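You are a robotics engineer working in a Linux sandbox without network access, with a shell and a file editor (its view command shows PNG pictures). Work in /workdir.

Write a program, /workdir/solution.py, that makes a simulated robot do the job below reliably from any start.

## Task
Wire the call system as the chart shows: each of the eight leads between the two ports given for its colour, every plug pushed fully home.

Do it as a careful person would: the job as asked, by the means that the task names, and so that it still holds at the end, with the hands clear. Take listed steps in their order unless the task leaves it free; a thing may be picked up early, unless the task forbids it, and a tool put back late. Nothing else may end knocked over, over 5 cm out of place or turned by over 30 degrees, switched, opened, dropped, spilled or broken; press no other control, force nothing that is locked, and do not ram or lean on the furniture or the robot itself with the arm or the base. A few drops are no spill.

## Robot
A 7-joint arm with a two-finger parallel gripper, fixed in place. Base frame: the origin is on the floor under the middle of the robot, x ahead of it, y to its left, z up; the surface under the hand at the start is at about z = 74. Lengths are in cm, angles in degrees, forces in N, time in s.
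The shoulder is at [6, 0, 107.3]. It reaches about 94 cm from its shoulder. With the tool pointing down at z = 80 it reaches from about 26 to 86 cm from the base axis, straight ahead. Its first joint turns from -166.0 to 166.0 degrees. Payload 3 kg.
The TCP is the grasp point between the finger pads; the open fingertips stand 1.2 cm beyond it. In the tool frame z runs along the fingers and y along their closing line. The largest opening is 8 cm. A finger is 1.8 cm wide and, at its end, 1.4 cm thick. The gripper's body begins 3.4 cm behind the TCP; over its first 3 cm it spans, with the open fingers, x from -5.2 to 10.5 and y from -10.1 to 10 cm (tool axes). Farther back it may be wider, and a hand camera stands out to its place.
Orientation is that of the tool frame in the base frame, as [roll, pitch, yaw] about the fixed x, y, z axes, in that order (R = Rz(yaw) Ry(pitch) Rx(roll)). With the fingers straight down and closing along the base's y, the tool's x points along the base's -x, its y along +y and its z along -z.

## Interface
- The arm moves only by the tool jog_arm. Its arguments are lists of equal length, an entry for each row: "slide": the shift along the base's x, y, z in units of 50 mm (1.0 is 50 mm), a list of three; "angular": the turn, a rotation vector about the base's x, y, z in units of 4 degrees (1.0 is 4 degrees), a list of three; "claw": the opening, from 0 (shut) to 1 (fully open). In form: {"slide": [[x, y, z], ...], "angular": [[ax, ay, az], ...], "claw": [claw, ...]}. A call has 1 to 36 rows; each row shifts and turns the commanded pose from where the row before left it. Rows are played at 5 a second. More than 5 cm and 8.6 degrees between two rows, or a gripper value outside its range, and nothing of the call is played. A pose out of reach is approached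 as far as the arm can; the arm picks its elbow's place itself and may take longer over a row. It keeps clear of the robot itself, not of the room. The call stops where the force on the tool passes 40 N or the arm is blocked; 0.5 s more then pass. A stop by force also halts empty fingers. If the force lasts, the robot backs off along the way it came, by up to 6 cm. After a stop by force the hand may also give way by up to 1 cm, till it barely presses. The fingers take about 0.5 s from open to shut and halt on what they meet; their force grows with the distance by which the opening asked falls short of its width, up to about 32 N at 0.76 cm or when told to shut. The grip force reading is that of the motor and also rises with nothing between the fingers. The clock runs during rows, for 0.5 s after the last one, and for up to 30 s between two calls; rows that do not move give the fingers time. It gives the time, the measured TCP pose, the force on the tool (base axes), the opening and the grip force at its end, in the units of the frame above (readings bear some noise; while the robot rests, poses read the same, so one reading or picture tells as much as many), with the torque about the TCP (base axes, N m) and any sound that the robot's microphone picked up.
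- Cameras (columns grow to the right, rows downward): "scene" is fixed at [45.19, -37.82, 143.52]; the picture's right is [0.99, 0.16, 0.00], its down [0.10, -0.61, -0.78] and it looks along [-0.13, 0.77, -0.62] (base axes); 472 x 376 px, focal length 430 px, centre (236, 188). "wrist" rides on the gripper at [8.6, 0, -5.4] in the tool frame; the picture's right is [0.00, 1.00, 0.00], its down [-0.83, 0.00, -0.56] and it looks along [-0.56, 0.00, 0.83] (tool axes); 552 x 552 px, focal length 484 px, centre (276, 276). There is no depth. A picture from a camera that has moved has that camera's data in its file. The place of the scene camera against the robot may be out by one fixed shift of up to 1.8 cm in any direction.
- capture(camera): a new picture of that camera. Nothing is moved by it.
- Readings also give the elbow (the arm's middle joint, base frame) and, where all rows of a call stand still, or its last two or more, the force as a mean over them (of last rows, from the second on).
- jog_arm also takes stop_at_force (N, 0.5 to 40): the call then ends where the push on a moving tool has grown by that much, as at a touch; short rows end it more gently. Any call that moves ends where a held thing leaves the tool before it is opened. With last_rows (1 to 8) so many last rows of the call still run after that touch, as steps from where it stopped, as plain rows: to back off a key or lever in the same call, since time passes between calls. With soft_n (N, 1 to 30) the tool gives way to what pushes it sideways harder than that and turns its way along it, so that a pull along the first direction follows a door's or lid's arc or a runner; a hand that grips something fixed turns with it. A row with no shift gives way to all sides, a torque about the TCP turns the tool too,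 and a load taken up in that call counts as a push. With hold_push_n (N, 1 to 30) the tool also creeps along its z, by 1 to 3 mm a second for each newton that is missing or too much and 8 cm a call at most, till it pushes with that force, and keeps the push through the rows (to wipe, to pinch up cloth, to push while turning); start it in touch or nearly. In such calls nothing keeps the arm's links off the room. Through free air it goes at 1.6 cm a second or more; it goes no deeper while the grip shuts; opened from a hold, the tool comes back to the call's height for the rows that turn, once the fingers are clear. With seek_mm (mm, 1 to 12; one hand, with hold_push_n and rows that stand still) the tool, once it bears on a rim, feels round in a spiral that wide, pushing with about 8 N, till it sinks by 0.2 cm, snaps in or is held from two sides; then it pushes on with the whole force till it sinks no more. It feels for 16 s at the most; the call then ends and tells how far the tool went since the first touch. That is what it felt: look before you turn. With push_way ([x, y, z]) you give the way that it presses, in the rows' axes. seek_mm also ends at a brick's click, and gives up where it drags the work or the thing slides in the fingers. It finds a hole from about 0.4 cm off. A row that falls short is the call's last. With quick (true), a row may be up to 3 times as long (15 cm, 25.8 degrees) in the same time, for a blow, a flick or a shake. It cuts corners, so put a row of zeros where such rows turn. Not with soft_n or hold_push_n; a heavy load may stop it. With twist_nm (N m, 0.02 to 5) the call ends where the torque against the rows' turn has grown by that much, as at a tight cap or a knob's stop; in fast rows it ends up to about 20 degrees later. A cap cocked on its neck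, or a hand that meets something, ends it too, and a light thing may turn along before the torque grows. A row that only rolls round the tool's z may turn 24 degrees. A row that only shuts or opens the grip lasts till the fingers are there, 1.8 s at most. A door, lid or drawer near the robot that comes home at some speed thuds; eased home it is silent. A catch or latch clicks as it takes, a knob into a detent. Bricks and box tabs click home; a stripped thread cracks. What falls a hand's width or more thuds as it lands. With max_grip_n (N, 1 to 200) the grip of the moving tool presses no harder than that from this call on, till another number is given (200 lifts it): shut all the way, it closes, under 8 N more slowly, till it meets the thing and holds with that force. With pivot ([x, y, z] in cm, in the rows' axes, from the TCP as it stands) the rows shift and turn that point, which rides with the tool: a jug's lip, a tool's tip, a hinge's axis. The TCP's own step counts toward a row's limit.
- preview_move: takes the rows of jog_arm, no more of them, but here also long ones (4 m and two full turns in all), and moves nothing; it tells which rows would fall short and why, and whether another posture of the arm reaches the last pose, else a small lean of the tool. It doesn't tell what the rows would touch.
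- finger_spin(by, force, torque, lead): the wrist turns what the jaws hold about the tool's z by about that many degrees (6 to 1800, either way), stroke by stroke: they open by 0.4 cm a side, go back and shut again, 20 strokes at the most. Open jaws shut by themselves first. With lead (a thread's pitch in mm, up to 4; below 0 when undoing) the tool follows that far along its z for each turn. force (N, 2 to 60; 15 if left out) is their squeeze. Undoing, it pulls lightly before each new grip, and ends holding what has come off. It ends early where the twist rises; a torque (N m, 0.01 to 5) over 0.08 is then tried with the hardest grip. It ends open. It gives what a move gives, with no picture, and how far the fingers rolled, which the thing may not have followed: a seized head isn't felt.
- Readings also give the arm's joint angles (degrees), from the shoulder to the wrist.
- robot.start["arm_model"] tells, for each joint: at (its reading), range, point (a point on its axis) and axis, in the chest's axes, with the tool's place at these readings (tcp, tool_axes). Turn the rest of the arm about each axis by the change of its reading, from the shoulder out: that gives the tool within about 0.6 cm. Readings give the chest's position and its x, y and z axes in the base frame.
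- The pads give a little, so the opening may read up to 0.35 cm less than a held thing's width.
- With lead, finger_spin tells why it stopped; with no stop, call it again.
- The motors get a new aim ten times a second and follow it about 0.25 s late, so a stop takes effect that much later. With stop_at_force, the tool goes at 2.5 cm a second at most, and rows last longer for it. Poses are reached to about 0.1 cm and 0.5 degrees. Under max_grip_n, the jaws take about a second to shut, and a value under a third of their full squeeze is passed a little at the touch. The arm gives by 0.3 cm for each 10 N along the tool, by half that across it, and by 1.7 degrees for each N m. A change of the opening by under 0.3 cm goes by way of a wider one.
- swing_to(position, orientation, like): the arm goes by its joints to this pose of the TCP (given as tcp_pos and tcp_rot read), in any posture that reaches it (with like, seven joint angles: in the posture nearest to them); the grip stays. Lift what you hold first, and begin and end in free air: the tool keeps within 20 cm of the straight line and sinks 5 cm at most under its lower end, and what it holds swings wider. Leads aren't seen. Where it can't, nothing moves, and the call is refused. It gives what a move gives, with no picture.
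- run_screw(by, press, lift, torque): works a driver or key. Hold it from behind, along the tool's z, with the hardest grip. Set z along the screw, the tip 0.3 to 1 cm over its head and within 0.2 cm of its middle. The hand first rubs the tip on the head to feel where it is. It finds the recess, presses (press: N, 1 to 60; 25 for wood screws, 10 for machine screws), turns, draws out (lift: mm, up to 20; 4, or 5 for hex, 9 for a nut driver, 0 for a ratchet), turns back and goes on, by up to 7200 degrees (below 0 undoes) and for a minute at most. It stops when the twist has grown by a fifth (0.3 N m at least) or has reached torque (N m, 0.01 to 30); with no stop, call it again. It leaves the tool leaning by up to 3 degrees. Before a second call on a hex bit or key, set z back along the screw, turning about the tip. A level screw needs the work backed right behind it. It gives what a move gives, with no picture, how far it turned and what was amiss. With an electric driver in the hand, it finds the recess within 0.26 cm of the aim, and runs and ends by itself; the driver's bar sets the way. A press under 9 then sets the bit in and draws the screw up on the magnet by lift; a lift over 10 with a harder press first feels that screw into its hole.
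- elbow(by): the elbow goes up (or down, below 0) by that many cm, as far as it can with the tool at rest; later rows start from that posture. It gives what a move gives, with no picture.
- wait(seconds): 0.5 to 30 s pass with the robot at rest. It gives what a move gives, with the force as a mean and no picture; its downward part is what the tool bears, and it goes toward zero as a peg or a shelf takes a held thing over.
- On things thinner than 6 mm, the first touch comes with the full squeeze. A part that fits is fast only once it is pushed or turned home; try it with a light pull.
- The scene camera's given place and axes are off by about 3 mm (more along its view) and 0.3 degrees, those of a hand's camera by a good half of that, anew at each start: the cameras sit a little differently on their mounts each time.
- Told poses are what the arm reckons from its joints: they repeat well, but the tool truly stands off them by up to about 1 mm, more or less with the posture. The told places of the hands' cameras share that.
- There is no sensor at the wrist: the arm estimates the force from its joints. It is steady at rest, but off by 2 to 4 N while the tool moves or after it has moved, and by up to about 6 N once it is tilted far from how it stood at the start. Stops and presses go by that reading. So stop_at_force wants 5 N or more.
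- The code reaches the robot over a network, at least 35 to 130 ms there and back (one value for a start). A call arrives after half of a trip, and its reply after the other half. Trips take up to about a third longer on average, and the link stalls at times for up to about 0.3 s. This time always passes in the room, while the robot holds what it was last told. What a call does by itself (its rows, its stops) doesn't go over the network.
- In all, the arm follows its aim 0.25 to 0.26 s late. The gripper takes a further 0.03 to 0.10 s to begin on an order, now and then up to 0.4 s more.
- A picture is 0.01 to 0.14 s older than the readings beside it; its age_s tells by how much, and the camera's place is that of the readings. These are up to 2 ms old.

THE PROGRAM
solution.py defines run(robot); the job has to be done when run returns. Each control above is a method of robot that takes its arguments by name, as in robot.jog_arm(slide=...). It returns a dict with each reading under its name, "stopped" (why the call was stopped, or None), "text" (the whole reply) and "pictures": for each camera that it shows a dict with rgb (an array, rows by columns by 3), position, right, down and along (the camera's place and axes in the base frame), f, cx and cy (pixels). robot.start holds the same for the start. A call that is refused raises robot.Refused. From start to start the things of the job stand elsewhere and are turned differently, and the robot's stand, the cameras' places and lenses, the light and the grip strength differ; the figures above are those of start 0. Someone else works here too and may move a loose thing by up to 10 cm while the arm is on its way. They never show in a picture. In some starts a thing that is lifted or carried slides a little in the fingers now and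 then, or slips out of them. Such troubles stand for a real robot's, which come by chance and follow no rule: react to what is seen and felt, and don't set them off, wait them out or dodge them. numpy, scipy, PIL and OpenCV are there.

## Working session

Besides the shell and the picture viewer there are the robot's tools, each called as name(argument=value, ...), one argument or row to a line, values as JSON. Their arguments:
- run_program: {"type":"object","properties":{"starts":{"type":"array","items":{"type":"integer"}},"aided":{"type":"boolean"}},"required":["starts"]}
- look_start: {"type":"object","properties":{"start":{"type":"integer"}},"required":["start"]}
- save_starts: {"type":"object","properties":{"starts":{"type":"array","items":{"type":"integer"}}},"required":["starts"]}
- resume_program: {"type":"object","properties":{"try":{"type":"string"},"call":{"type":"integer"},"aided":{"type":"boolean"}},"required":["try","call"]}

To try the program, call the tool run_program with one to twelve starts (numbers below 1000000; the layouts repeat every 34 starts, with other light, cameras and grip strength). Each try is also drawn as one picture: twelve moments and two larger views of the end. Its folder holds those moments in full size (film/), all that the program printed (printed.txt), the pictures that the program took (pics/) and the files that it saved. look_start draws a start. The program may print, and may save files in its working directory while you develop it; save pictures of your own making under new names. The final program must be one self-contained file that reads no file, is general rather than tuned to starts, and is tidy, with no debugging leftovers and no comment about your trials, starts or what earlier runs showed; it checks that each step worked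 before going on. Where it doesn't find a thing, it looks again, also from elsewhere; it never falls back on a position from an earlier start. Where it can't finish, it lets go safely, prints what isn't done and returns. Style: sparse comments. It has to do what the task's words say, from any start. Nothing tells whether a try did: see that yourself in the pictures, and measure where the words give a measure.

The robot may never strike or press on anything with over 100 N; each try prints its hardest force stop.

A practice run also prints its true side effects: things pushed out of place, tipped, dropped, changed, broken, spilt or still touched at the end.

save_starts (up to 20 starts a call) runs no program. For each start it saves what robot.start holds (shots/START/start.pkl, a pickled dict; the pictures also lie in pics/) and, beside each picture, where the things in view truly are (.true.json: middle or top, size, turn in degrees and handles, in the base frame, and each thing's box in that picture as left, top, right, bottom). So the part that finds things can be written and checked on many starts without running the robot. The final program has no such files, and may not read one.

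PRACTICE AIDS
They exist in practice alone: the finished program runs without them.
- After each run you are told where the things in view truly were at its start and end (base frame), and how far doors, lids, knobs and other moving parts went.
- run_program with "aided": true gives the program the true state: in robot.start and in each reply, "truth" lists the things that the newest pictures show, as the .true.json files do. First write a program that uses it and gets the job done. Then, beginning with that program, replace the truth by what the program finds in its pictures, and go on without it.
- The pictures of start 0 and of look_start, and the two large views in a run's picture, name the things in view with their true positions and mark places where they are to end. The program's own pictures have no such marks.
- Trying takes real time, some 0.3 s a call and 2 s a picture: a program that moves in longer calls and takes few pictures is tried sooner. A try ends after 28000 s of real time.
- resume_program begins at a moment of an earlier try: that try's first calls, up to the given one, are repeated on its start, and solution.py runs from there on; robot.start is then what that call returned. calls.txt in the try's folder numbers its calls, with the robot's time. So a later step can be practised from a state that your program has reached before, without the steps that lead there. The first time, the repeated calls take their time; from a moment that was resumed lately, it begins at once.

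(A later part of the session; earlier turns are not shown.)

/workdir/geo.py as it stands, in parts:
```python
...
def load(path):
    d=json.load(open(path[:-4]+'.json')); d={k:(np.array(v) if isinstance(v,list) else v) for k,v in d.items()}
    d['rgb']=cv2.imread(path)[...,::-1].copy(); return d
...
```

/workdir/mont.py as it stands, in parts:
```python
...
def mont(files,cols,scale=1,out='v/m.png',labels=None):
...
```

```bash
cd /workdir; cat ports.py; cat ba2.py; cat solution.py; cat geo.py; cat mont.py
```

```text
from geo import *
import glob
from scipy.optimize import least_squares
from scipy.spatial.transform import Rotation as Rot
TABLE=74.0
PORT_U=np.array([40.25,35.95,27.15,22.85,18.55,9.8,5.55,1.25,-3.03,-7.3,-15.5,-19.75,-24.05,-31.5,-35.75,-40.05])
KIND='jack hdmi jack jack usb hdmi usb jack net dc net net dc dc dc net'.split()
OUT={'jack':(0.58,0),'dc':(0.76,0),'usb':(1.42,0.68),'hdmi':(1.62,0.66),'net':(1.4,1.0)}
def frame(r):
    x,y,yaw=r; n=np.array([np.cos(np.radians(yaw)),np.sin(np.radians(yaw)),0]); l=np.array([-n[1],n[0],0])
    return np.array([x,y,TABLE]),n,l
def outline(kind,du,dz,size=None):
    w,h=size or OUT[kind]
    if not h: return np.hypot(du,dz)-w/2
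    return np.maximum(abs(du)-w/2,abs(dz)-h/2)
def ridge(pic):
    g=np.log(pic['rgb'].astype(np.float32).mean(2)+8)
    return np.clip(cv2.GaussianBlur(g,(0,0),0.7)-cv2.GaussianBlur(g,(0,0),2.2),-0.15,0.15)
def samp(pic,img,X):
    uv=(proj(pic,X)-0.5).astype(np.float32)
    return cv2.remap(img,uv[...,0],uv[...,1],cv2.INTER_CUBIC)
def visible(pic,X,m=14):
    uv=proj(pic,X); return (uv.min(-1)>m)&(uv.max(-1)<552-m)&~((uv[...,1]>412-m)&(abs(uv[...,0]-276)>175-m))
def find_ports(pic,rack,reach=1.8):
    o,n,l=frame(rack); img=ridge(pic); res=0.025
    k=np.arange(-44,45)*res; ku,kz=np.meshgrid(k,k)
    g=np.arange(-44-int(reach/res),45+int(reach/res))*res; gu,gz=np.meshgrid(g,g)
    maps={}
    for i,kind in enumerate(KIND):
        c=o+l*PORT_U[i]+[0,0,3.5]
        if not visible(pic,c,25): continue
        d=outline(kind,ku,kz); t=(np.exp(-d**2/(2*.045**2))-0.45*np.exp(-d**2/(2*.1**2))).astype(np.float32)
        patch=samp(pic,img,c+gu[...,None]*l+gz[...,None]*[0,0,1])
        maps[i]=cv2.matchTemplate(patch,t,cv2.TM_CCOEFF_NORMED)
    if len(maps)<2: return {}
    ker=cv2.getStructuringElement(cv2.MORPH_ELLIPSE,(11,11))
    tot=sum(cv2.dilate(m,ker) for m in maps.values())
    r,c=np.unravel_index(cv2.GaussianBlur(tot,(0,0),2).argmax(),tot.shape)
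    out={}
    for i,m in maps.items():
        w=np.zeros_like(m); w[max(r-12,1):min(r+13,len(m)-1),max(c-12,1):min(c+13,len(m)-1)]=1
        a,b=np.unravel_index((m*w).argmax(),m.shape)
        sub=lambda p,q,s: 0.5*(p-s)/min(p-2*q+s,-1e-6)
        dz=(a+sub(*m[a-1:a+2,b])-len(m)//2)*res; du=(b+sub(*m[a,b-1:b+2])-len(m)//2)*res
        X=o+l*(PORT_U[i]+du)+[0,0,3.5+dz]
        if visible(pic,X,25): out[i]=(proj(pic,X),float(m[a,b]),du,dz)
    return out
if __name__=='__main__':
    D={}
    for d in sorted(glob.glob('runs/011_*')):
        rack=pickle.load(open(d+'/rack.pkl','rb')); fs=sorted(glob.glob(d+'/pics/*wrist.png'))[1:]
        obs=[]
        for j,f in enumerate(fs):
            if j<4 or j in (13,14): continue
            p=load(f); r=find_ports(p,rack)
            obs+=[(j,p,i,v[0],v[1]) for i,v in r.items()]
            if d[-2:] in('10','22'): print(d,j,' '.join('%d:%.2f(%.2f,%.2f)'%(i,*v[1:]) for i,v in r.items()))
        D[d]=(rack,obs)
    pickle.dump(D,open('obs.pkl','wb'))
from ports import *
D=pickle.load(open('obs.pkl','rb'))
def fix(p,c):
    A=np.array([p['right'],p['down'],p['along']]).T
    q=dict(p); q['position']=p['position']+A@c[:3]
    B=A@Rot.from_rotvec(np.radians(c[3:6])).as_matrix()
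    q['right'],q['down'],q['along']=B.T; return q
np.set_printoptions(precision=3,suppress=True,linewidth=200)
U0=np.array([40.05,35.55,27.0,22.8,18.6,10.1,5.8,1.5,-2.8,-7.1,-15.6,-19.8,-24.0,-31.5,-35.7,-39.9])
for d in D:
    rack,obs=D[d]; obs=[o for o in obs if o[4]>0.5]
    def res(y):
        o,n,l=frame(np.array(rack)+y[:3]); cache={}; out=[]
        for j,p,i,uv,s in obs:
            if j not in cache: cache[j]=fix(p,y[4:]); cache[j]['f']=p['f']*(1+y[10])
            q=proj(cache[j],o+l*(U0[i]+y[12+i])+[0,0,3.5+y[3]])-276
            q=q*(1+y[11]*(q@q)/484**2)+276
            out.append((q-uv)/0.3)
        out.append(y[3:]/np.r_[0.1,.15,.15,.2,.2,.2,.2,0.01,0.1,[0.05]*16])
        return np.concatenate(out)
    r=least_squares(res,np.zeros(28),x_scale='jac')
    print(d,np.std(r.fun[:2*len(obs)])*0.3,r.x[3:12]);print('    ',r.x[12:])
    if d[-2:] in ('22',):
        for o,e in zip(obs,r.fun.reshape(-1)[:2*len(obs)].reshape(-1,2)): print(o[0],o[2],o[3].round(),(e*0.3).round(2),o[1]['age_s'])
import numpy as np, pickle, time
from scipy.spatial.transform import Rotation as Rot
def rpy(r): return Rot.from_euler('xyz', r, degrees=True).as_matrix()
def toolR(yaw, tilt=0):
    return Rot.from_euler('z', yaw, degrees=True).as_matrix() @ Rot.from_euler('y', -tilt, degrees=True).as_matrix() @ np.diag([-1., 1, -1])
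class Arm:
    def __init__(s, robot):
        s.r = robot; s.last = robot.start; s.claw = min(1,s.last['finger_gap']/8); s.log=[]
        s.sync()
    def sync(s): s.p = np.array(s.last['tcp_pos']); s.R = rpy(s.last['tcp_rot'])
    def show(s,p=None):
        print('want', None if p is None else np.round(p,2), '->', ' | '.join(l for l in s.last['text'].split('\n') if not l.startswith(('joint','elbow','chest','stops so','ft_t'))))
    def go(s, p=None, R=None, claw=None, step=3.0, rest=0, **kw):
        p0 = s.p; R0 = s.R
        p = p0 if p is None else np.array(p, float); R = R0 if R is None else R
        if claw is not None: s.claw = claw
        w = Rot.from_matrix(R @ R0.T).as_rotvec(degrees=True)
        n = int(max(1, np.ceil(np.linalg.norm(p-p0)/step-1e-6), np.ceil(np.linalg.norm(w)/7)))
        s.last = s.r.jog_arm(slide=[list((p-p0)/n/5)]*n+[[0,0,0]]*rest, angular=[list(w/n/4)]*n+[[0,0,0]]*rest, claw=[s.claw]*(n+rest), **kw)
        s.p=p; s.R=R
        if s.last['stopped'] or 'hold_push_n' in kw: s.sync()
        s.show(p)
        return s.last
    def cap(s, cam='wrist'):
        r = s.r.capture(camera=cam); s.log.append(r); 
        print('   truth',[(t['name'],t['centre'],t['yaw'],t['tilt']) for t in r.get('truth',[]) if 'plug' in t['name'] and t['centre'][2]>75])
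        return r
    def save(s): pickle.dump(s.log, open('log.pkl','wb'))
import numpy as np, cv2, json, pickle
def load(path):
    d=json.load(open(path[:-4]+'.json')); d={k:(np.array(v) if isinstance(v,list) else v) for k,v in d.items()}
    d['rgb']=cv2.imread(path)[...,::-1].copy(); return d
def proj(p,X):
    d=np.asarray(X,float)-p['position']; z=d@p['along']
    return np.stack([p['cx']+p['f']*(d@p['right'])/z, p['cy']+p['f']*(d@p['down'])/z],-1)
def ray(p,uv):
    uv=np.asarray(uv,float)
    return p['along']+((uv[...,:1]-p['cx'])*p['right']+(uv[...,1:]-p['cy'])*p['down'])/p['f']
def tri(obs):
    A=0;b=0
    for p,uv in obs:
        r=ray(p,uv); r/=np.linalg.norm(r); M=np.eye(3)-np.outer(r,r); A=A+M; b=b+M@p['position']
    return np.linalg.solve(A,b)
def rect(p,o,ex,ey,w,h,res):
    a,b=np.meshgrid(np.arange(int(w/res))*res,np.arange(int(h/res))*res)
    X=np.array(o)+a[...,None]*np.array(ex)+b[...,None]*np.array(ey)
    uv=(proj(p,X)-0.5).astype(np.float32)
    return cv2.remap(p['rgb'],uv[...,0],uv[...,1],cv2.INTER_CUBIC)

TABLE=74.0
UNITS=[(33.3,42.7,8,6.2),(15.9,29.6,10,7.0),(-9.8,12.7,11,7.4),(-26.6,-13.0,9,6.0),(-42.5,-28.9,10,7.0)]
def sample(pic,img,X):
    d=X-pic['position']; z=d@pic['along']
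    uv=(proj(pic,X)-0.5).astype(np.float32); uv[z<1]=-9
    return cv2.remap(img,uv[...,0],uv[...,1],cv2.INTER_LINEAR,borderValue=(np.nan,)*4)
def rough(pics):
    g=np.arange(-110,111,1.0); gx,gy=np.meshgrid(g,g,indexing='ij')
    near=(np.hypot(gx,gy)>30)&(np.hypot(gx,gy)<75)
    layers=[]
    for pic in pics:
        L=np.log(cv2.GaussianBlur(pic['rgb'].astype(np.float32),(0,0),1.0)+4)
        low,top=(sample(pic,L,np.stack([gx,gy,np.full_like(gx,TABLE+h)],-1)) for h in (0,6.5))
        t=low[near&np.isfinite(low[...,0])]; lum=t.mean(1); ref=np.median(t[lum>np.percentile(lum,70)],0)
        low,top=low-ref,top-ref
        dark=lambda m: np.clip((-m.mean(-1)-0.35)/0.4,0,1)*2-1
        blue=np.clip((top[...,2]-top[...,0]-0.2)/0.3,0,1)
        vivid=np.clip((np.ptp(low,axis=-1)-0.25)/0.25,0,1)*(low.max(-1)>-0.9)
        layers.append(np.stack([dark(top),blue,dark(low),vivid]))
    layers=np.array(layers); maps=(np.nansum(layers,0)/np.maximum(np.isfinite(layers).sum(0),1)).astype(np.float32)
    k=np.arange(-52,53,1.0); kx,ky=np.meshgrid(k,k,indexing='ij')
    best=(-9,)
    for yaw in np.radians(np.arange(-180,180,1.5)):
        a=kx*np.cos(yaw)+ky*np.sin(yaw); u=-kx*np.sin(yaw)+ky*np.cos(yaw)
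        box=lambda a0,a1,u0,u1: np.clip(np.minimum(a-a0,a1-a)+0.5,0,1)*np.clip(np.minimum(u-u0,u1-u)+0.5,0,1)
        unit=lambda m: m/m.sum()
        tops=[box(0,d,u0,u1) for u0,u1,d,h in UNITS]
        K=[unit(sum(tops)),unit(tops[3])-unit(box(0,10,-45,45)-tops[3]),unit(sum(box(0,3,u0,u1) for u0,u1,d,h in UNITS))-unit(box(-3,0,-43,43))-0.5*unit(box(-22,-3,-43,43)),3*unit(box(-20,-5,-42,32))]
        s=sum(cv2.filter2D(m,-1,kk.astype(np.float32),borderType=cv2.BORDER_CONSTANT) for m,kk in zip(maps,K))
        away=gx*np.cos(yaw)+gy*np.sin(yaw)
        s[(away<30)|(np.hypot(gx,gy)>85)]=-9
        i=np.unravel_index(s.argmax(),s.shape)
        if s[i]>best[0]: best=(s[i],gx[i],gy[i],np.degrees(yaw))
    return best

def run(robot):
    a=Arm(robot)
    pics=[robot.start['pictures']['scene']]
    sc,x,y,yaw=rough(pics); print(sc,x,y,yaw)
    def W(p):
        n=np.array([np.cos(np.radians(yaw)),np.sin(np.radians(yaw)),0]); l=np.array([-n[1],n[0],0])
        return np.array([x,y,74.])+p[0]*n+p[1]*l+[0,0,p[2]]
    ov=[]
    us=[36,12,-12,-36]
    if np.linalg.norm(W((-18,36,24))-a.p)>np.linalg.norm(W((-18,-36,24))-a.p): us=us[::-1]
    for u in us:
        a.go(W((-17,u,23)),toolR(yaw,-10),rest=1); ov.append(a.cap()['pictures']['wrist'])
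    sc,x,y,yaw=rough(ov); print(sc,x,y,yaw)
    us=[38,22.7,1.5,-19.8,-35.7]
    if us[0]*a.p@W((0,1,0))<us[0]*a.p@W((0,0,0)): us=us[::-1]
    for u in us:
        a.go(W((-9,u,15)),toolR(yaw,0),rest=1); a.cap()
    a.go(W((-8,-8,13)),toolR(yaw+30,0),rest=1); a.cap()
    a.go(W((-8,8,13)),toolR(yaw-30,0),rest=1); a.cap()
    a.go(W((-6,1.5,9.5)),toolR(yaw,0),rest=1); a.cap()
    a.go(W((-14,1.5,10)),toolR(yaw,20),rest=1); a.cap()
    a.go(W((-22,0,9)),toolR(yaw,0),claw=0.6,rest=1); a.cap()
    a.go(W((-22,-6,9)),toolR(yaw,0),claw=0.6,rest=1); a.cap()
    for p in ((-12,33,10),(-12,26,10),(-7,30,12)):
        a.go(W(p),toolR(yaw,0),claw=1,rest=1); a.cap()
    pickle.dump((x,y,yaw),open('rack.pkl','wb'))
import numpy as np, cv2, json, pickle
def load(path):
    d=json.load(open(path[:-4]+'.json')); d={k:(np.array(v) if isinstance(v,list) else v) for k,v in d.items()}
    d['rgb']=cv2.imread(path)[...,::-1].copy(); return d
def proj(p,X):
    d=np.asarray(X,float)-p['position']; z=d@p['along']
    return np.stack([p['cx']+p['f']*(d@p['right'])/z, p['cy']+p['f']*(d@p['down'])/z],-1)
def ray(p,uv):
    uv=np.asarray(uv,float)
    return p['along']+((uv[...,:1]-p['cx'])*p['right']+(uv[...,1:]-p['cy'])*p['down'])/p['f']
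def tri(obs):
    A=0;b=0
    for p,uv in obs:
        r=ray(p,uv); r/=np.linalg.norm(r); M=np.eye(3)-np.outer(r,r); A=A+M; b=b+M@p['position']
    return np.linalg.solve(A,b)
def rect(p,o,ex,ey,w,h,res):
    a,b=np.meshgrid(np.arange(int(w/res))*res,np.arange(int(h/res))*res)
    X=np.array(o)+a[...,None]*np.array(ex)+b[...,None]*np.array(ey)
    uv=(proj(p,X)-0.5).astype(np.float32)
    return cv2.remap(p['rgb'],uv[...,0],uv[...,1],cv2.INTER_CUBIC)
import sys,cv2,numpy as np
def mont(files,cols,scale=1,out='v/m.png',labels=None):
    ims=[]
    for i,f in enumerate(files):
        im=cv2.imread(f) if isinstance(f,str) else f
        im=cv2.resize(im,None,fx=scale,fy=scale,interpolation=cv2.INTER_CUBIC)
        if labels: cv2.putText(im,str(labels[i]),(4,16),0,0.55,(0,255,255),1)
        ims.append(im)
    h=max(i.shape[0] for i in ims);w=max(i.shape[1] for i in ims)
    rows=(len(ims)+cols-1)//cols
    M=np.zeros((rows*h,cols*w,3),np.uint8)
    for i,im in enumerate(ims):
        M[i//cols*h:i//cols*h+im.shape[0],i%cols*w:i%cols*w+im.shape[1]]=im
    cv2.imwrite(out,M)
if __name__=='__main__':
    mont(sys.argv[4:],int(sys.argv[2]),float(sys.argv[3]),sys.argv[1],[s.split('/')[-1][:-4] for s in sys.argv[4:]])
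```

```bash
cd /workdir; ls runs; ls runs/011_start1/pics; python3 mont.py v/a.png 4 0.8 $(ls runs/011_start1/pics/*wrist.png | sed -n 2,13p); python3 mont.py v/b.png 4 0.8 $(ls runs/011_start22/pics/*wrist.png | sed -n '6,10p;15,19p')
```

```text
002_start1
004_start1
005_start1
006_start1
007_start3
008_start1
011_start1
011_start10
011_start11
011_start13
011_start15
011_start21
011_start22
011_start25
011_start29
011_start8
000_scene.json
000_scene.png
000_wrist.json
000_wrist.png
003_wrist.json
003_wrist.png
005_wrist.json
005_wrist.png
007_wrist.json
007_wrist.png
010_wrist.json
010_wrist.png
012_wrist.json
012_wrist.png
015_wrist.json
015_wrist.png
017_wrist.json
017_wrist.png
019_wrist.json
019_wrist.png
022_wrist.json
022_wrist.png
024_wrist.json
024_wrist.png
027_wrist.json
027_wrist.png
029_wrist.json
029_wrist.png
031_wrist.json
031_wrist.png
033_wrist.json
033_wrist.png
036_wrist.json
036_wrist.png
038_wrist.json
038_wrist.png
041_wrist.json
041_wrist.png
043_wrist.json
043_wrist.png
```

View /workdir/v/a.png

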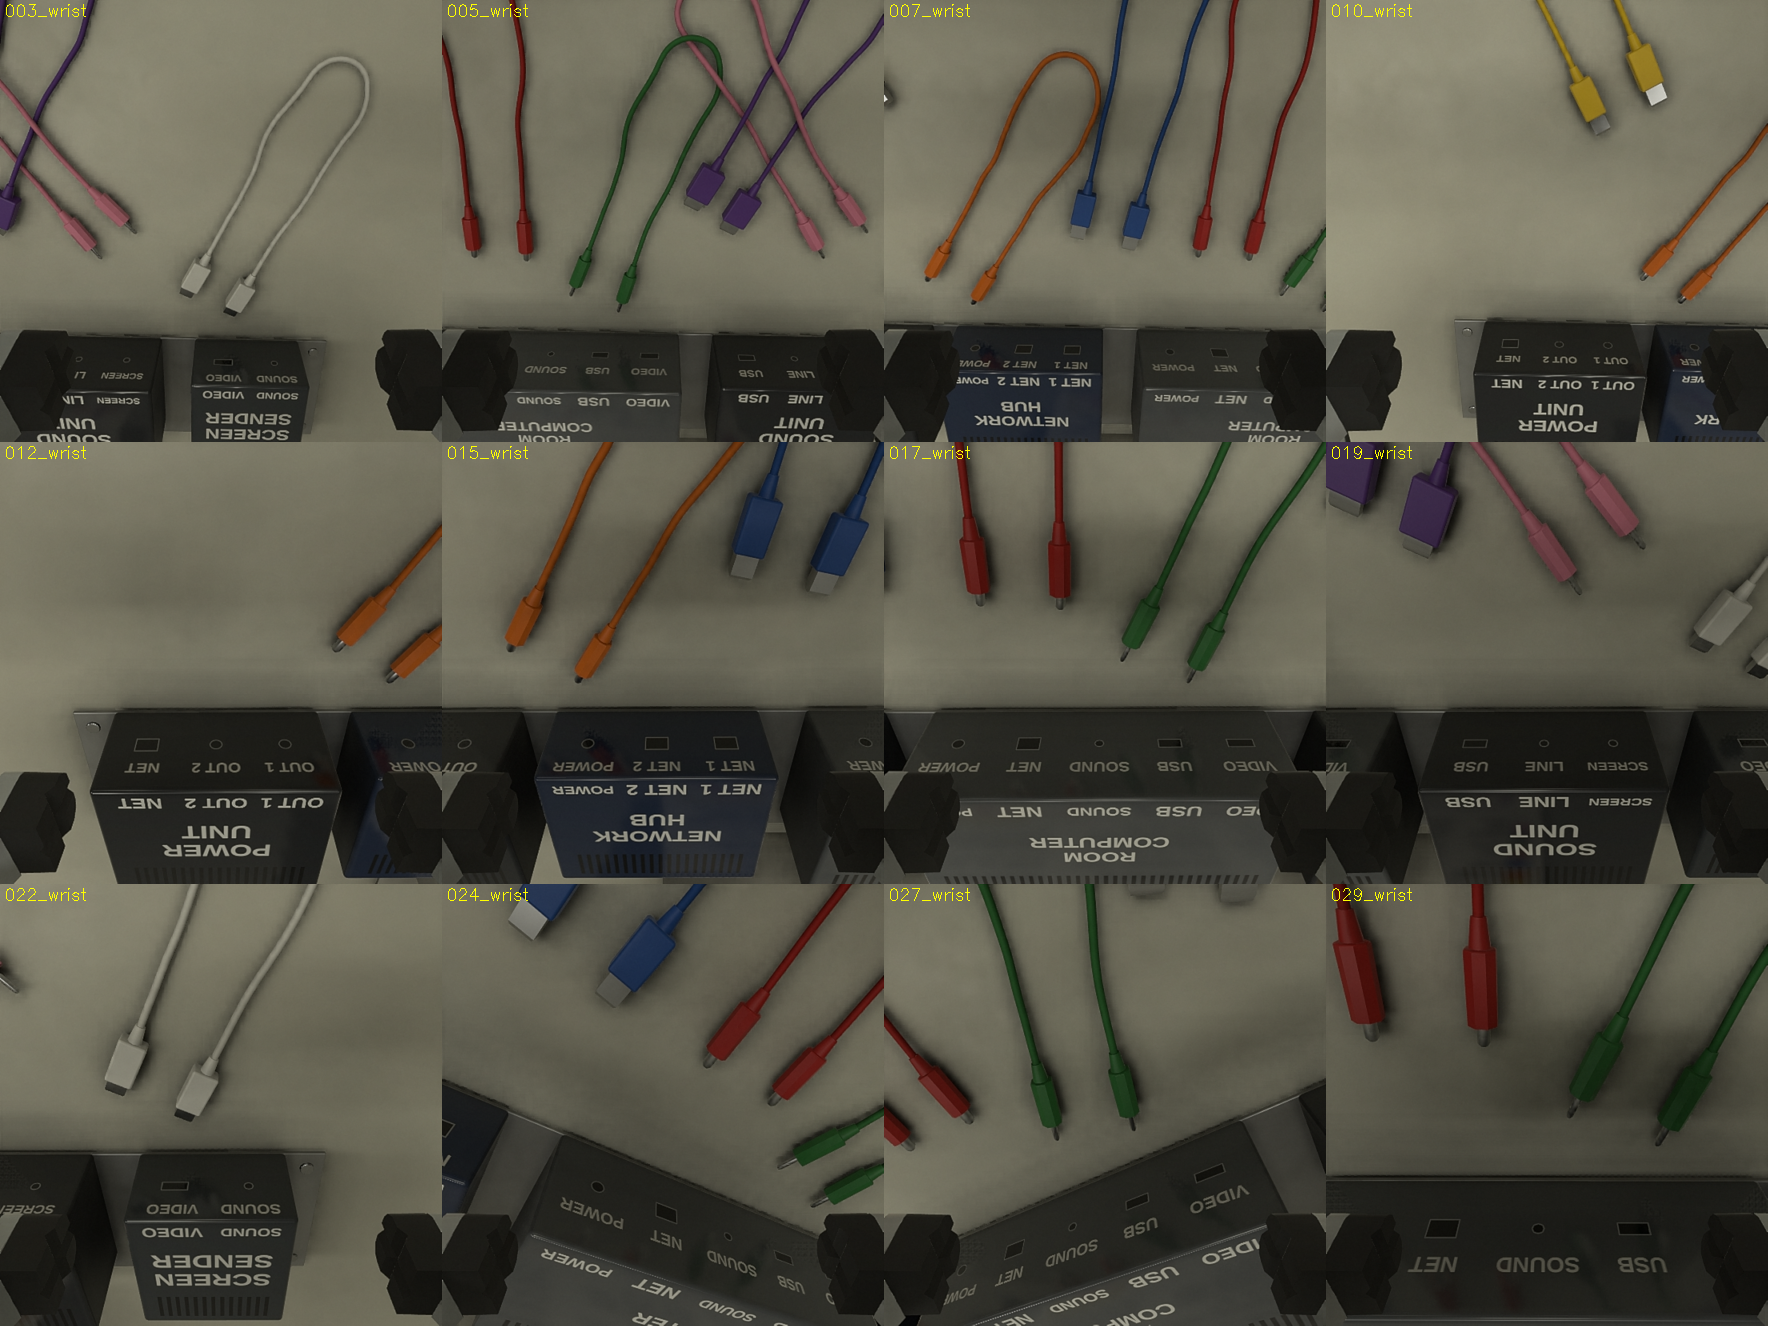

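View /workdir/v/b.png

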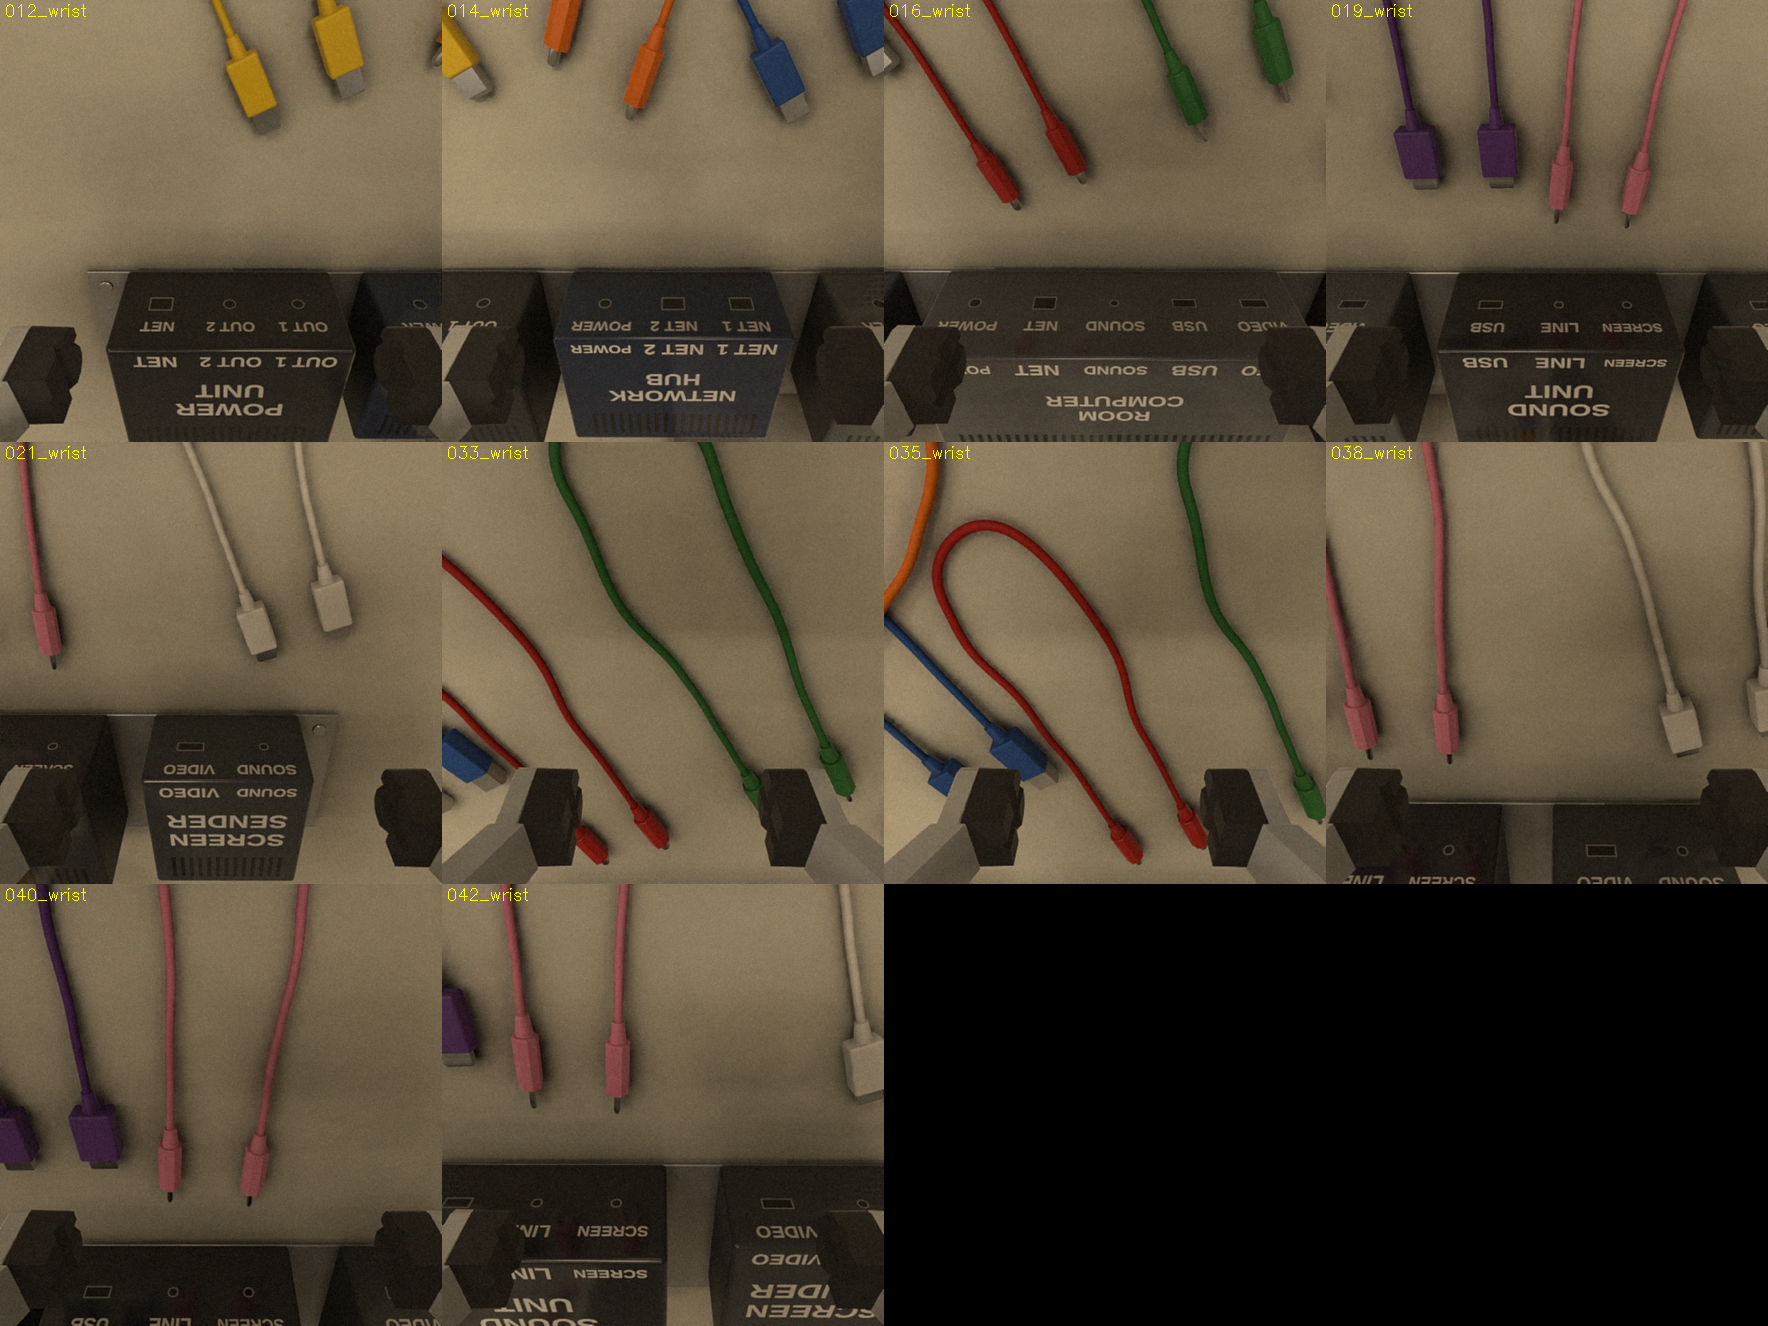

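```bash
cd /workdir; ls runs/008_start1/pics | grep png | tr '\n' ' '; python3 mont.py v/a.png 5 0.66 $(ls runs/008_start1/pics/*wrist.png | sed -n 2,21p)
```

```text
000_scene.png 000_wrist.png 005_wrist.png 009_scene.png 012_wrist.png 015_wrist.png 020_wrist.png 025_wrist.png 029_scene.png 032_wrist.png 035_wrist.png 040_wrist.png 045_wrist.png 048_scene.png 051_wrist.png 054_wrist.png 059_wrist.png 
```

View /workdir/v/a.png

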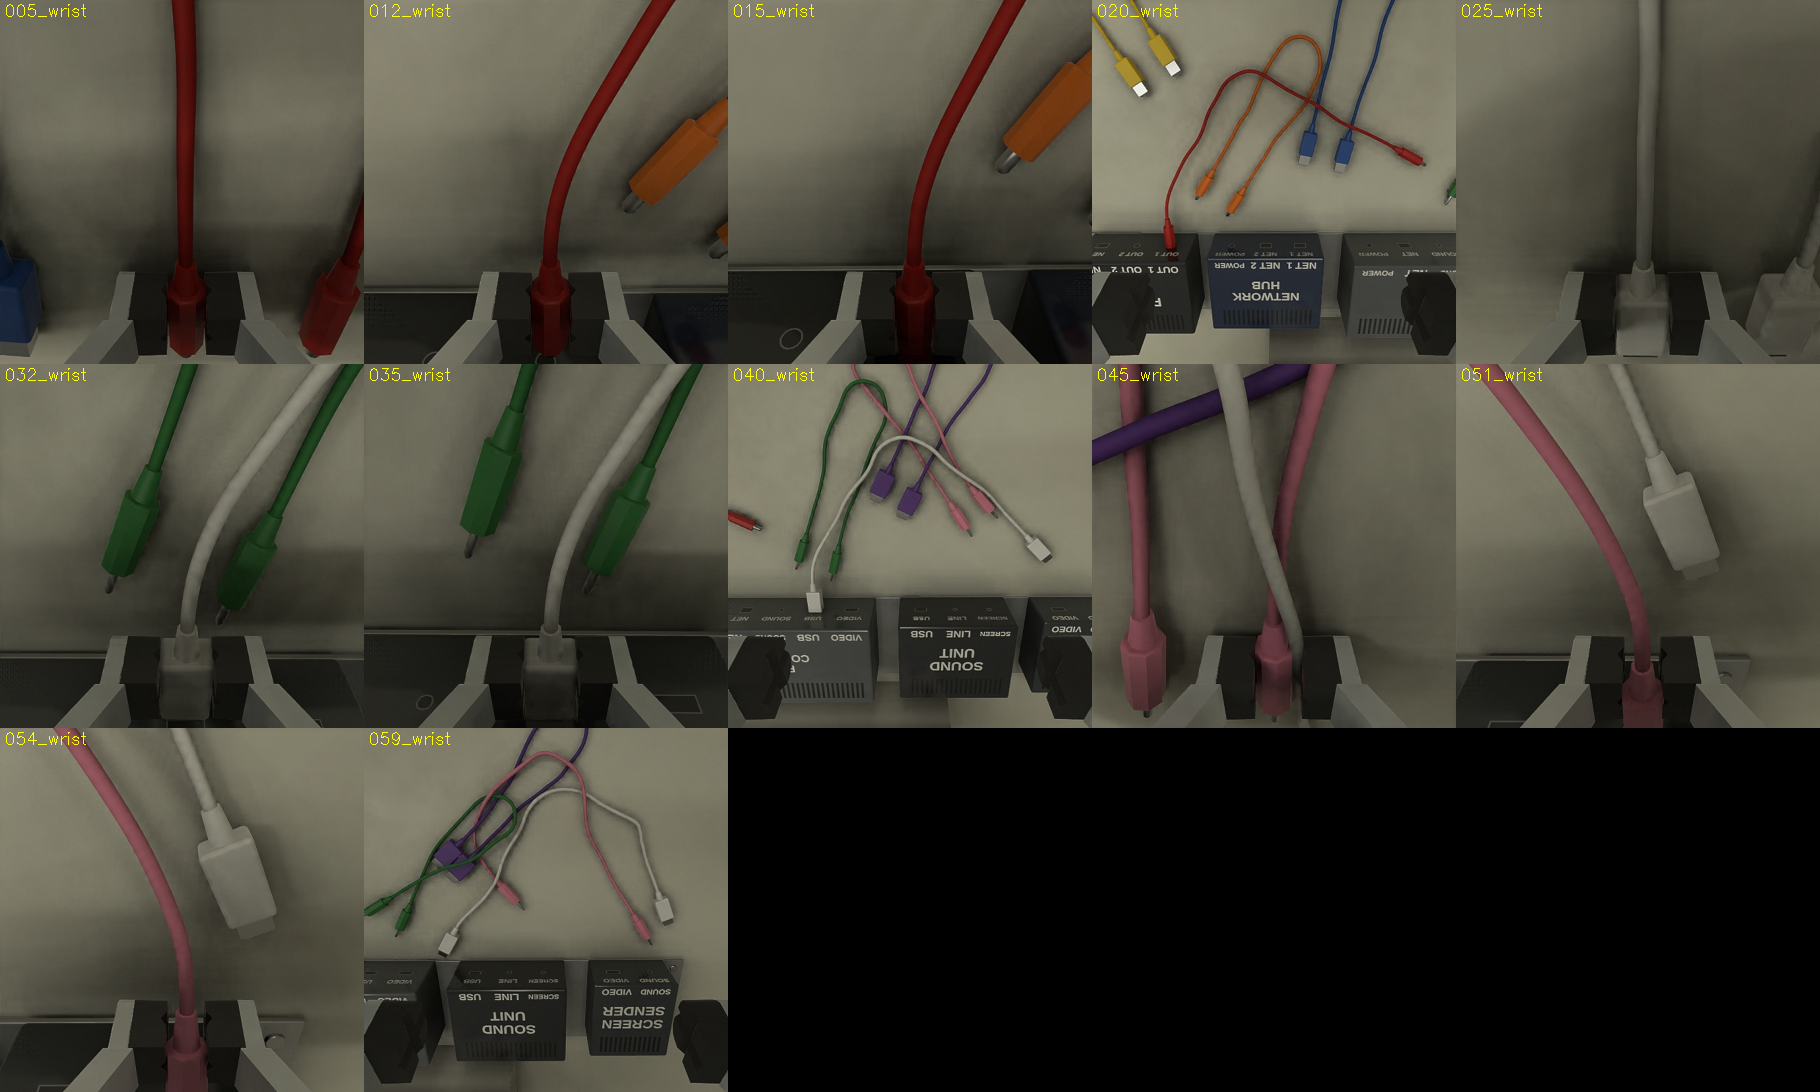

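```bash
cd /workdir; cat > t1.py <<'E'
from geo import *; from mont import mont; import glob
ims=[]
for d in sorted(glob.glob('runs/011_*'))[:6]:
    fs=sorted(glob.glob(d+'/pics/*wrist.png'))[1:]
    p=load(fs[13]); im=(255*(p['rgb'][390:552,:,::-1]/255.)**0.55*1.15).clip(0,255).astype(np.uint8); ims.append(im)
    print(d,p['f'],p['cx'],p['cy'],{k:v for k,v in p.items() if k not in('rgb','f','cx','cy','right','down','along')})
mont(ims,2,1.7,'v/a.png')
E
python3 t1.py; sed -n 25,40p runs/011_start1/calls.txt | cut -c1-200; grep -n "finger_gap" runs/011_start1/printed.txt | tail -6 | cut -c1-400
```

```text
runs/011_start1 484.2 276.0 276.0 {'position': array([28.31, 11.14, 88.44]), 'age_s': 0.023}
runs/011_start10 484.2 276.0 276.0 {'position': array([19.55, 27.34, 88.49]), 'age_s': 0.023}
runs/011_start11 484.2 276.0 276.0 {'position': array([ 31.27, -15.31,  88.41]), 'age_s': 0.092}
runs/011_start13 484.2 276.0 276.0 {'position': array([19.49, 27.43, 88.53]), 'age_s': 0.022}
runs/011_start15 484.2 276.0 276.0 {'position': array([30.42, 30.43, 88.56]), 'age_s': 0.028}
runs/011_start21 484.2 276.0 276.0 {'position': array([38.43, 15.11, 88.58]), 'age_s': 0.022}
25 35.6 s jog_arm
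26 35.7 s capture
27 37.1 s jog_arm
28 37.1 s capture
29 38.3 s jog_arm
30 38.4 s capture
31 41.9 s jog_arm
32 42.0 s capture
33 43.4 s jog_arm
34 43.4 s capture
35 44.8 s jog_arm
36 44.9 s capture
27:want [45.  12.5 84. ] -> time: 35.6 | tcp_pos: [44.94, 12.55, 84.05] | tcp_rot: [180.0, 20.1, 179.9] | contact_force: [-0.6, -0.5, 0.0] | finger_gap: 8.0 | gripper_force: 0.0
29:want [37. 11. 83.] -> time: 37.1 | tcp_pos: [36.91, 11.03, 83.09] | tcp_rot: [179.9, 0.1, 179.9] | contact_force: [-0.3, 1.3, -1.7] | finger_gap: 4.8 | gripper_force: 0.0
31:want [37.  5. 83.] -> time: 38.3 | tcp_pos: [36.94, 4.95, 83.1] | tcp_rot: [179.9, 0.1, 180.0] | contact_force: [-2.0, -0.8, -1.5] | finger_gap: 4.8 | gripper_force: 0.1
33:want [47. 44. 84.] -> time: 41.9 | tcp_pos: [46.94, 44.07, 83.98] | tcp_rot: [180.0, 0.0, 179.9] | contact_force: [-1.5, 0.6, -0.3] | finger_gap: 8.0 | gripper_force: 0.1
35:want [47. 37. 84.] -> time: 43.4 | tcp_pos: [46.89, 37.04, 84.01] | tcp_rot: [179.8, 0.1, 179.9] | contact_force: [-1.2, 2.6, -1.2] | finger_gap: 8.0 | gripper_force: 0.0
37:want [52. 41. 86.] -> time: 44.8 | tcp_pos: [51.92, 41.03, 86.01] | tcp_rot: [180.0, 0.0, 179.9] | contact_force: [-0.3, 1.6, -0.6] | finger_gap: 8.0 | gripper_force: 0.1
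```

View /workdir/v/a.png

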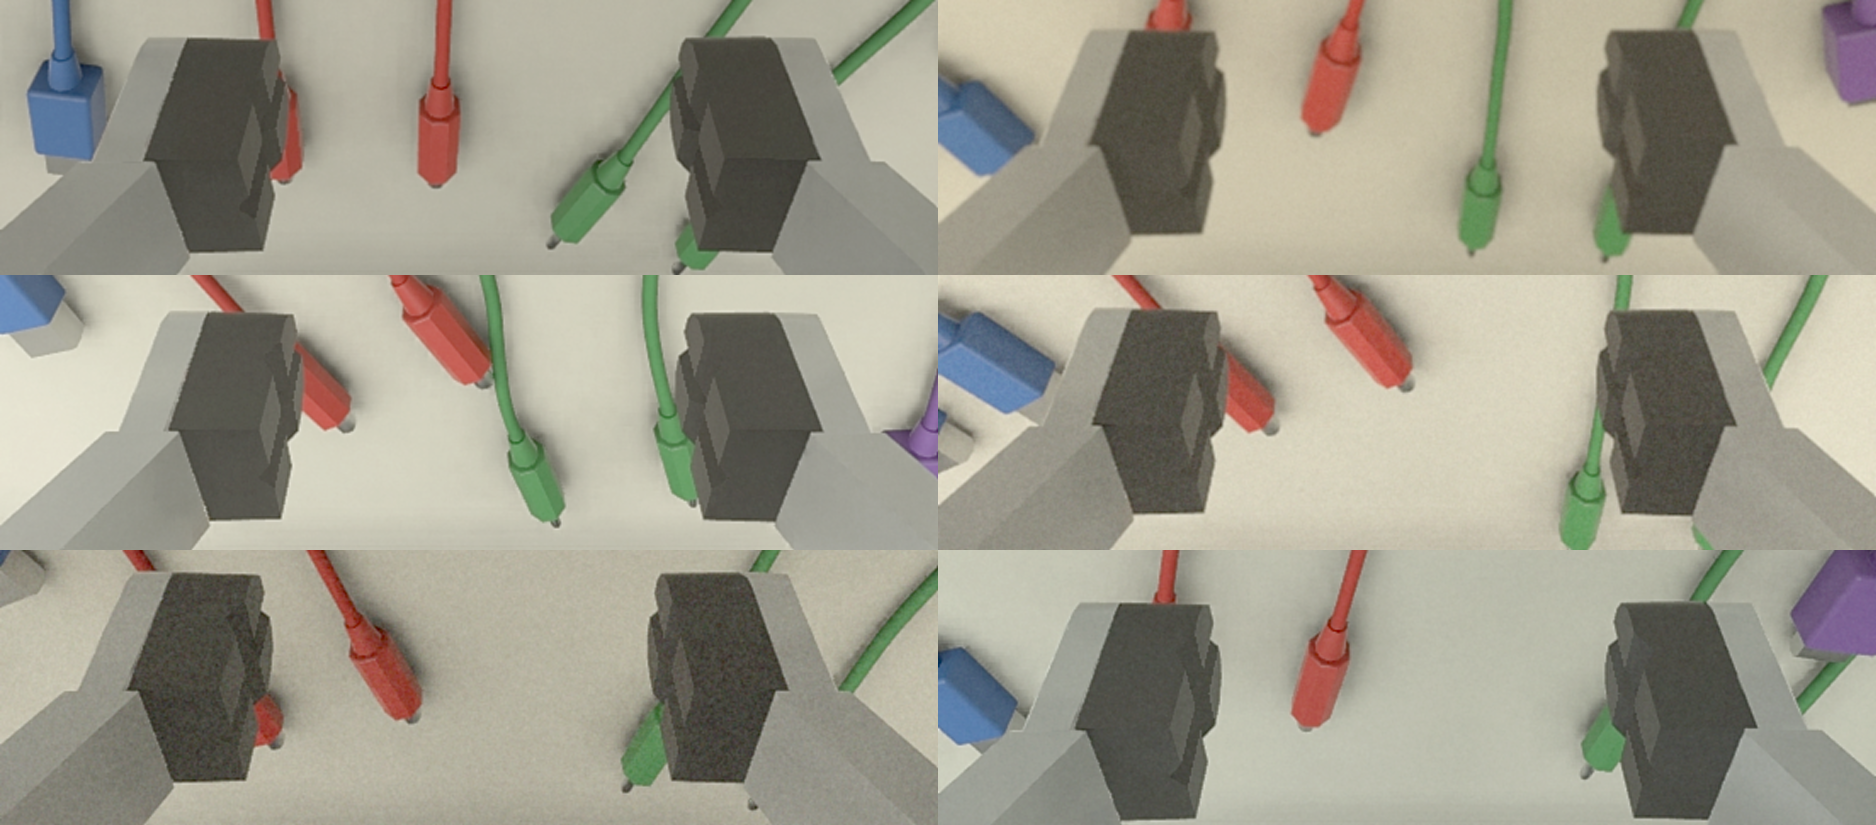

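```bash
cd /workdir; cat > t2.py <<'E'
from geo import *; from mont import mont; import glob
ims=[]
for d in sorted(glob.glob('runs/011_*')):
    fs=sorted(glob.glob(d+'/pics/*wrist.png'))[1:]
    H=np.zeros((400,400)); refs=[]
    for f in fs[:9]+fs[15:]:
        p=load(f); I=cv2.GaussianBlur(p['rgb'][:330].astype(np.float32),(0,0),1.0)+2
        ref=np.exp(np.median(np.log(I/I.mean(2,keepdims=True)).reshape(-1,3),0)); refs.append(np.r_[ref,np.median(I)])
        J=I/ref; J/=J.sum(2,keepdims=True)
        x=(J[...,0]-(J[...,1]+J[...,2])/2); y=(J[...,1]-J[...,2])*0.866
        H+=np.histogram2d(-y.ravel(),x.ravel(),400,[[-.8,.8],[-.6,1]])[0]
    refs=np.array(refs); print(d,refs.mean(0).round(3),refs.std(0).round(3))
    im=cv2.applyColorMap((np.log1p(H)*30).clip(0,255).astype(np.uint8),cv2.COLORMAP_INFERNO)
    ims.append(im)
mont(ims,4,1.1,'v/a.png',[d[-2:] for d in sorted(glob.glob('runs/011_*'))])
E
python3 t2.py
```

```text
runs/011_start1 [  1.071   1.044   0.884 102.259] [2.0000e-03 1.0000e-03 2.0000e-03 1.2236e+01]
runs/011_start10 [  1.133   1.051   0.816 101.49 ] [2.0000e-03 1.0000e-03 3.0000e-03 1.1075e+01]
runs/011_start11 [  1.067   1.046   0.887 122.965] [2.0000e-03 1.0000e-03 3.0000e-03 1.2606e+01]
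runs/011_start13 [  1.097   1.042   0.86  125.999] [2.000e-03 1.000e-03 2.000e-03 9.512e+00]
runs/011_start15 [  1.09    1.044   0.865 100.179] [3.0000e-03 1.0000e-03 2.0000e-03 1.0142e+01]
runs/011_start21 [  1.043   1.056   0.901 103.799] [2.000e-03 1.000e-03 2.000e-03 9.089e+00]
runs/011_start22 [  1.176   1.032   0.792 110.257] [4.0000e-03 1.0000e-03 3.0000e-03 1.4407e+01]
runs/011_start25 [  1.072   1.038   0.89  113.694] [2.0000e-03 2.0000e-03 3.0000e-03 1.1582e+01]
runs/011_start29 [ 1.101  1.056  0.843 97.42 ] [3.0000e-03 1.0000e-03 3.0000e-03 1.1105e+01]
runs/011_start8 [  1.072   1.046   0.881 114.979] [2.000e-03 1.000e-03 2.000e-03 9.063e+00]
```

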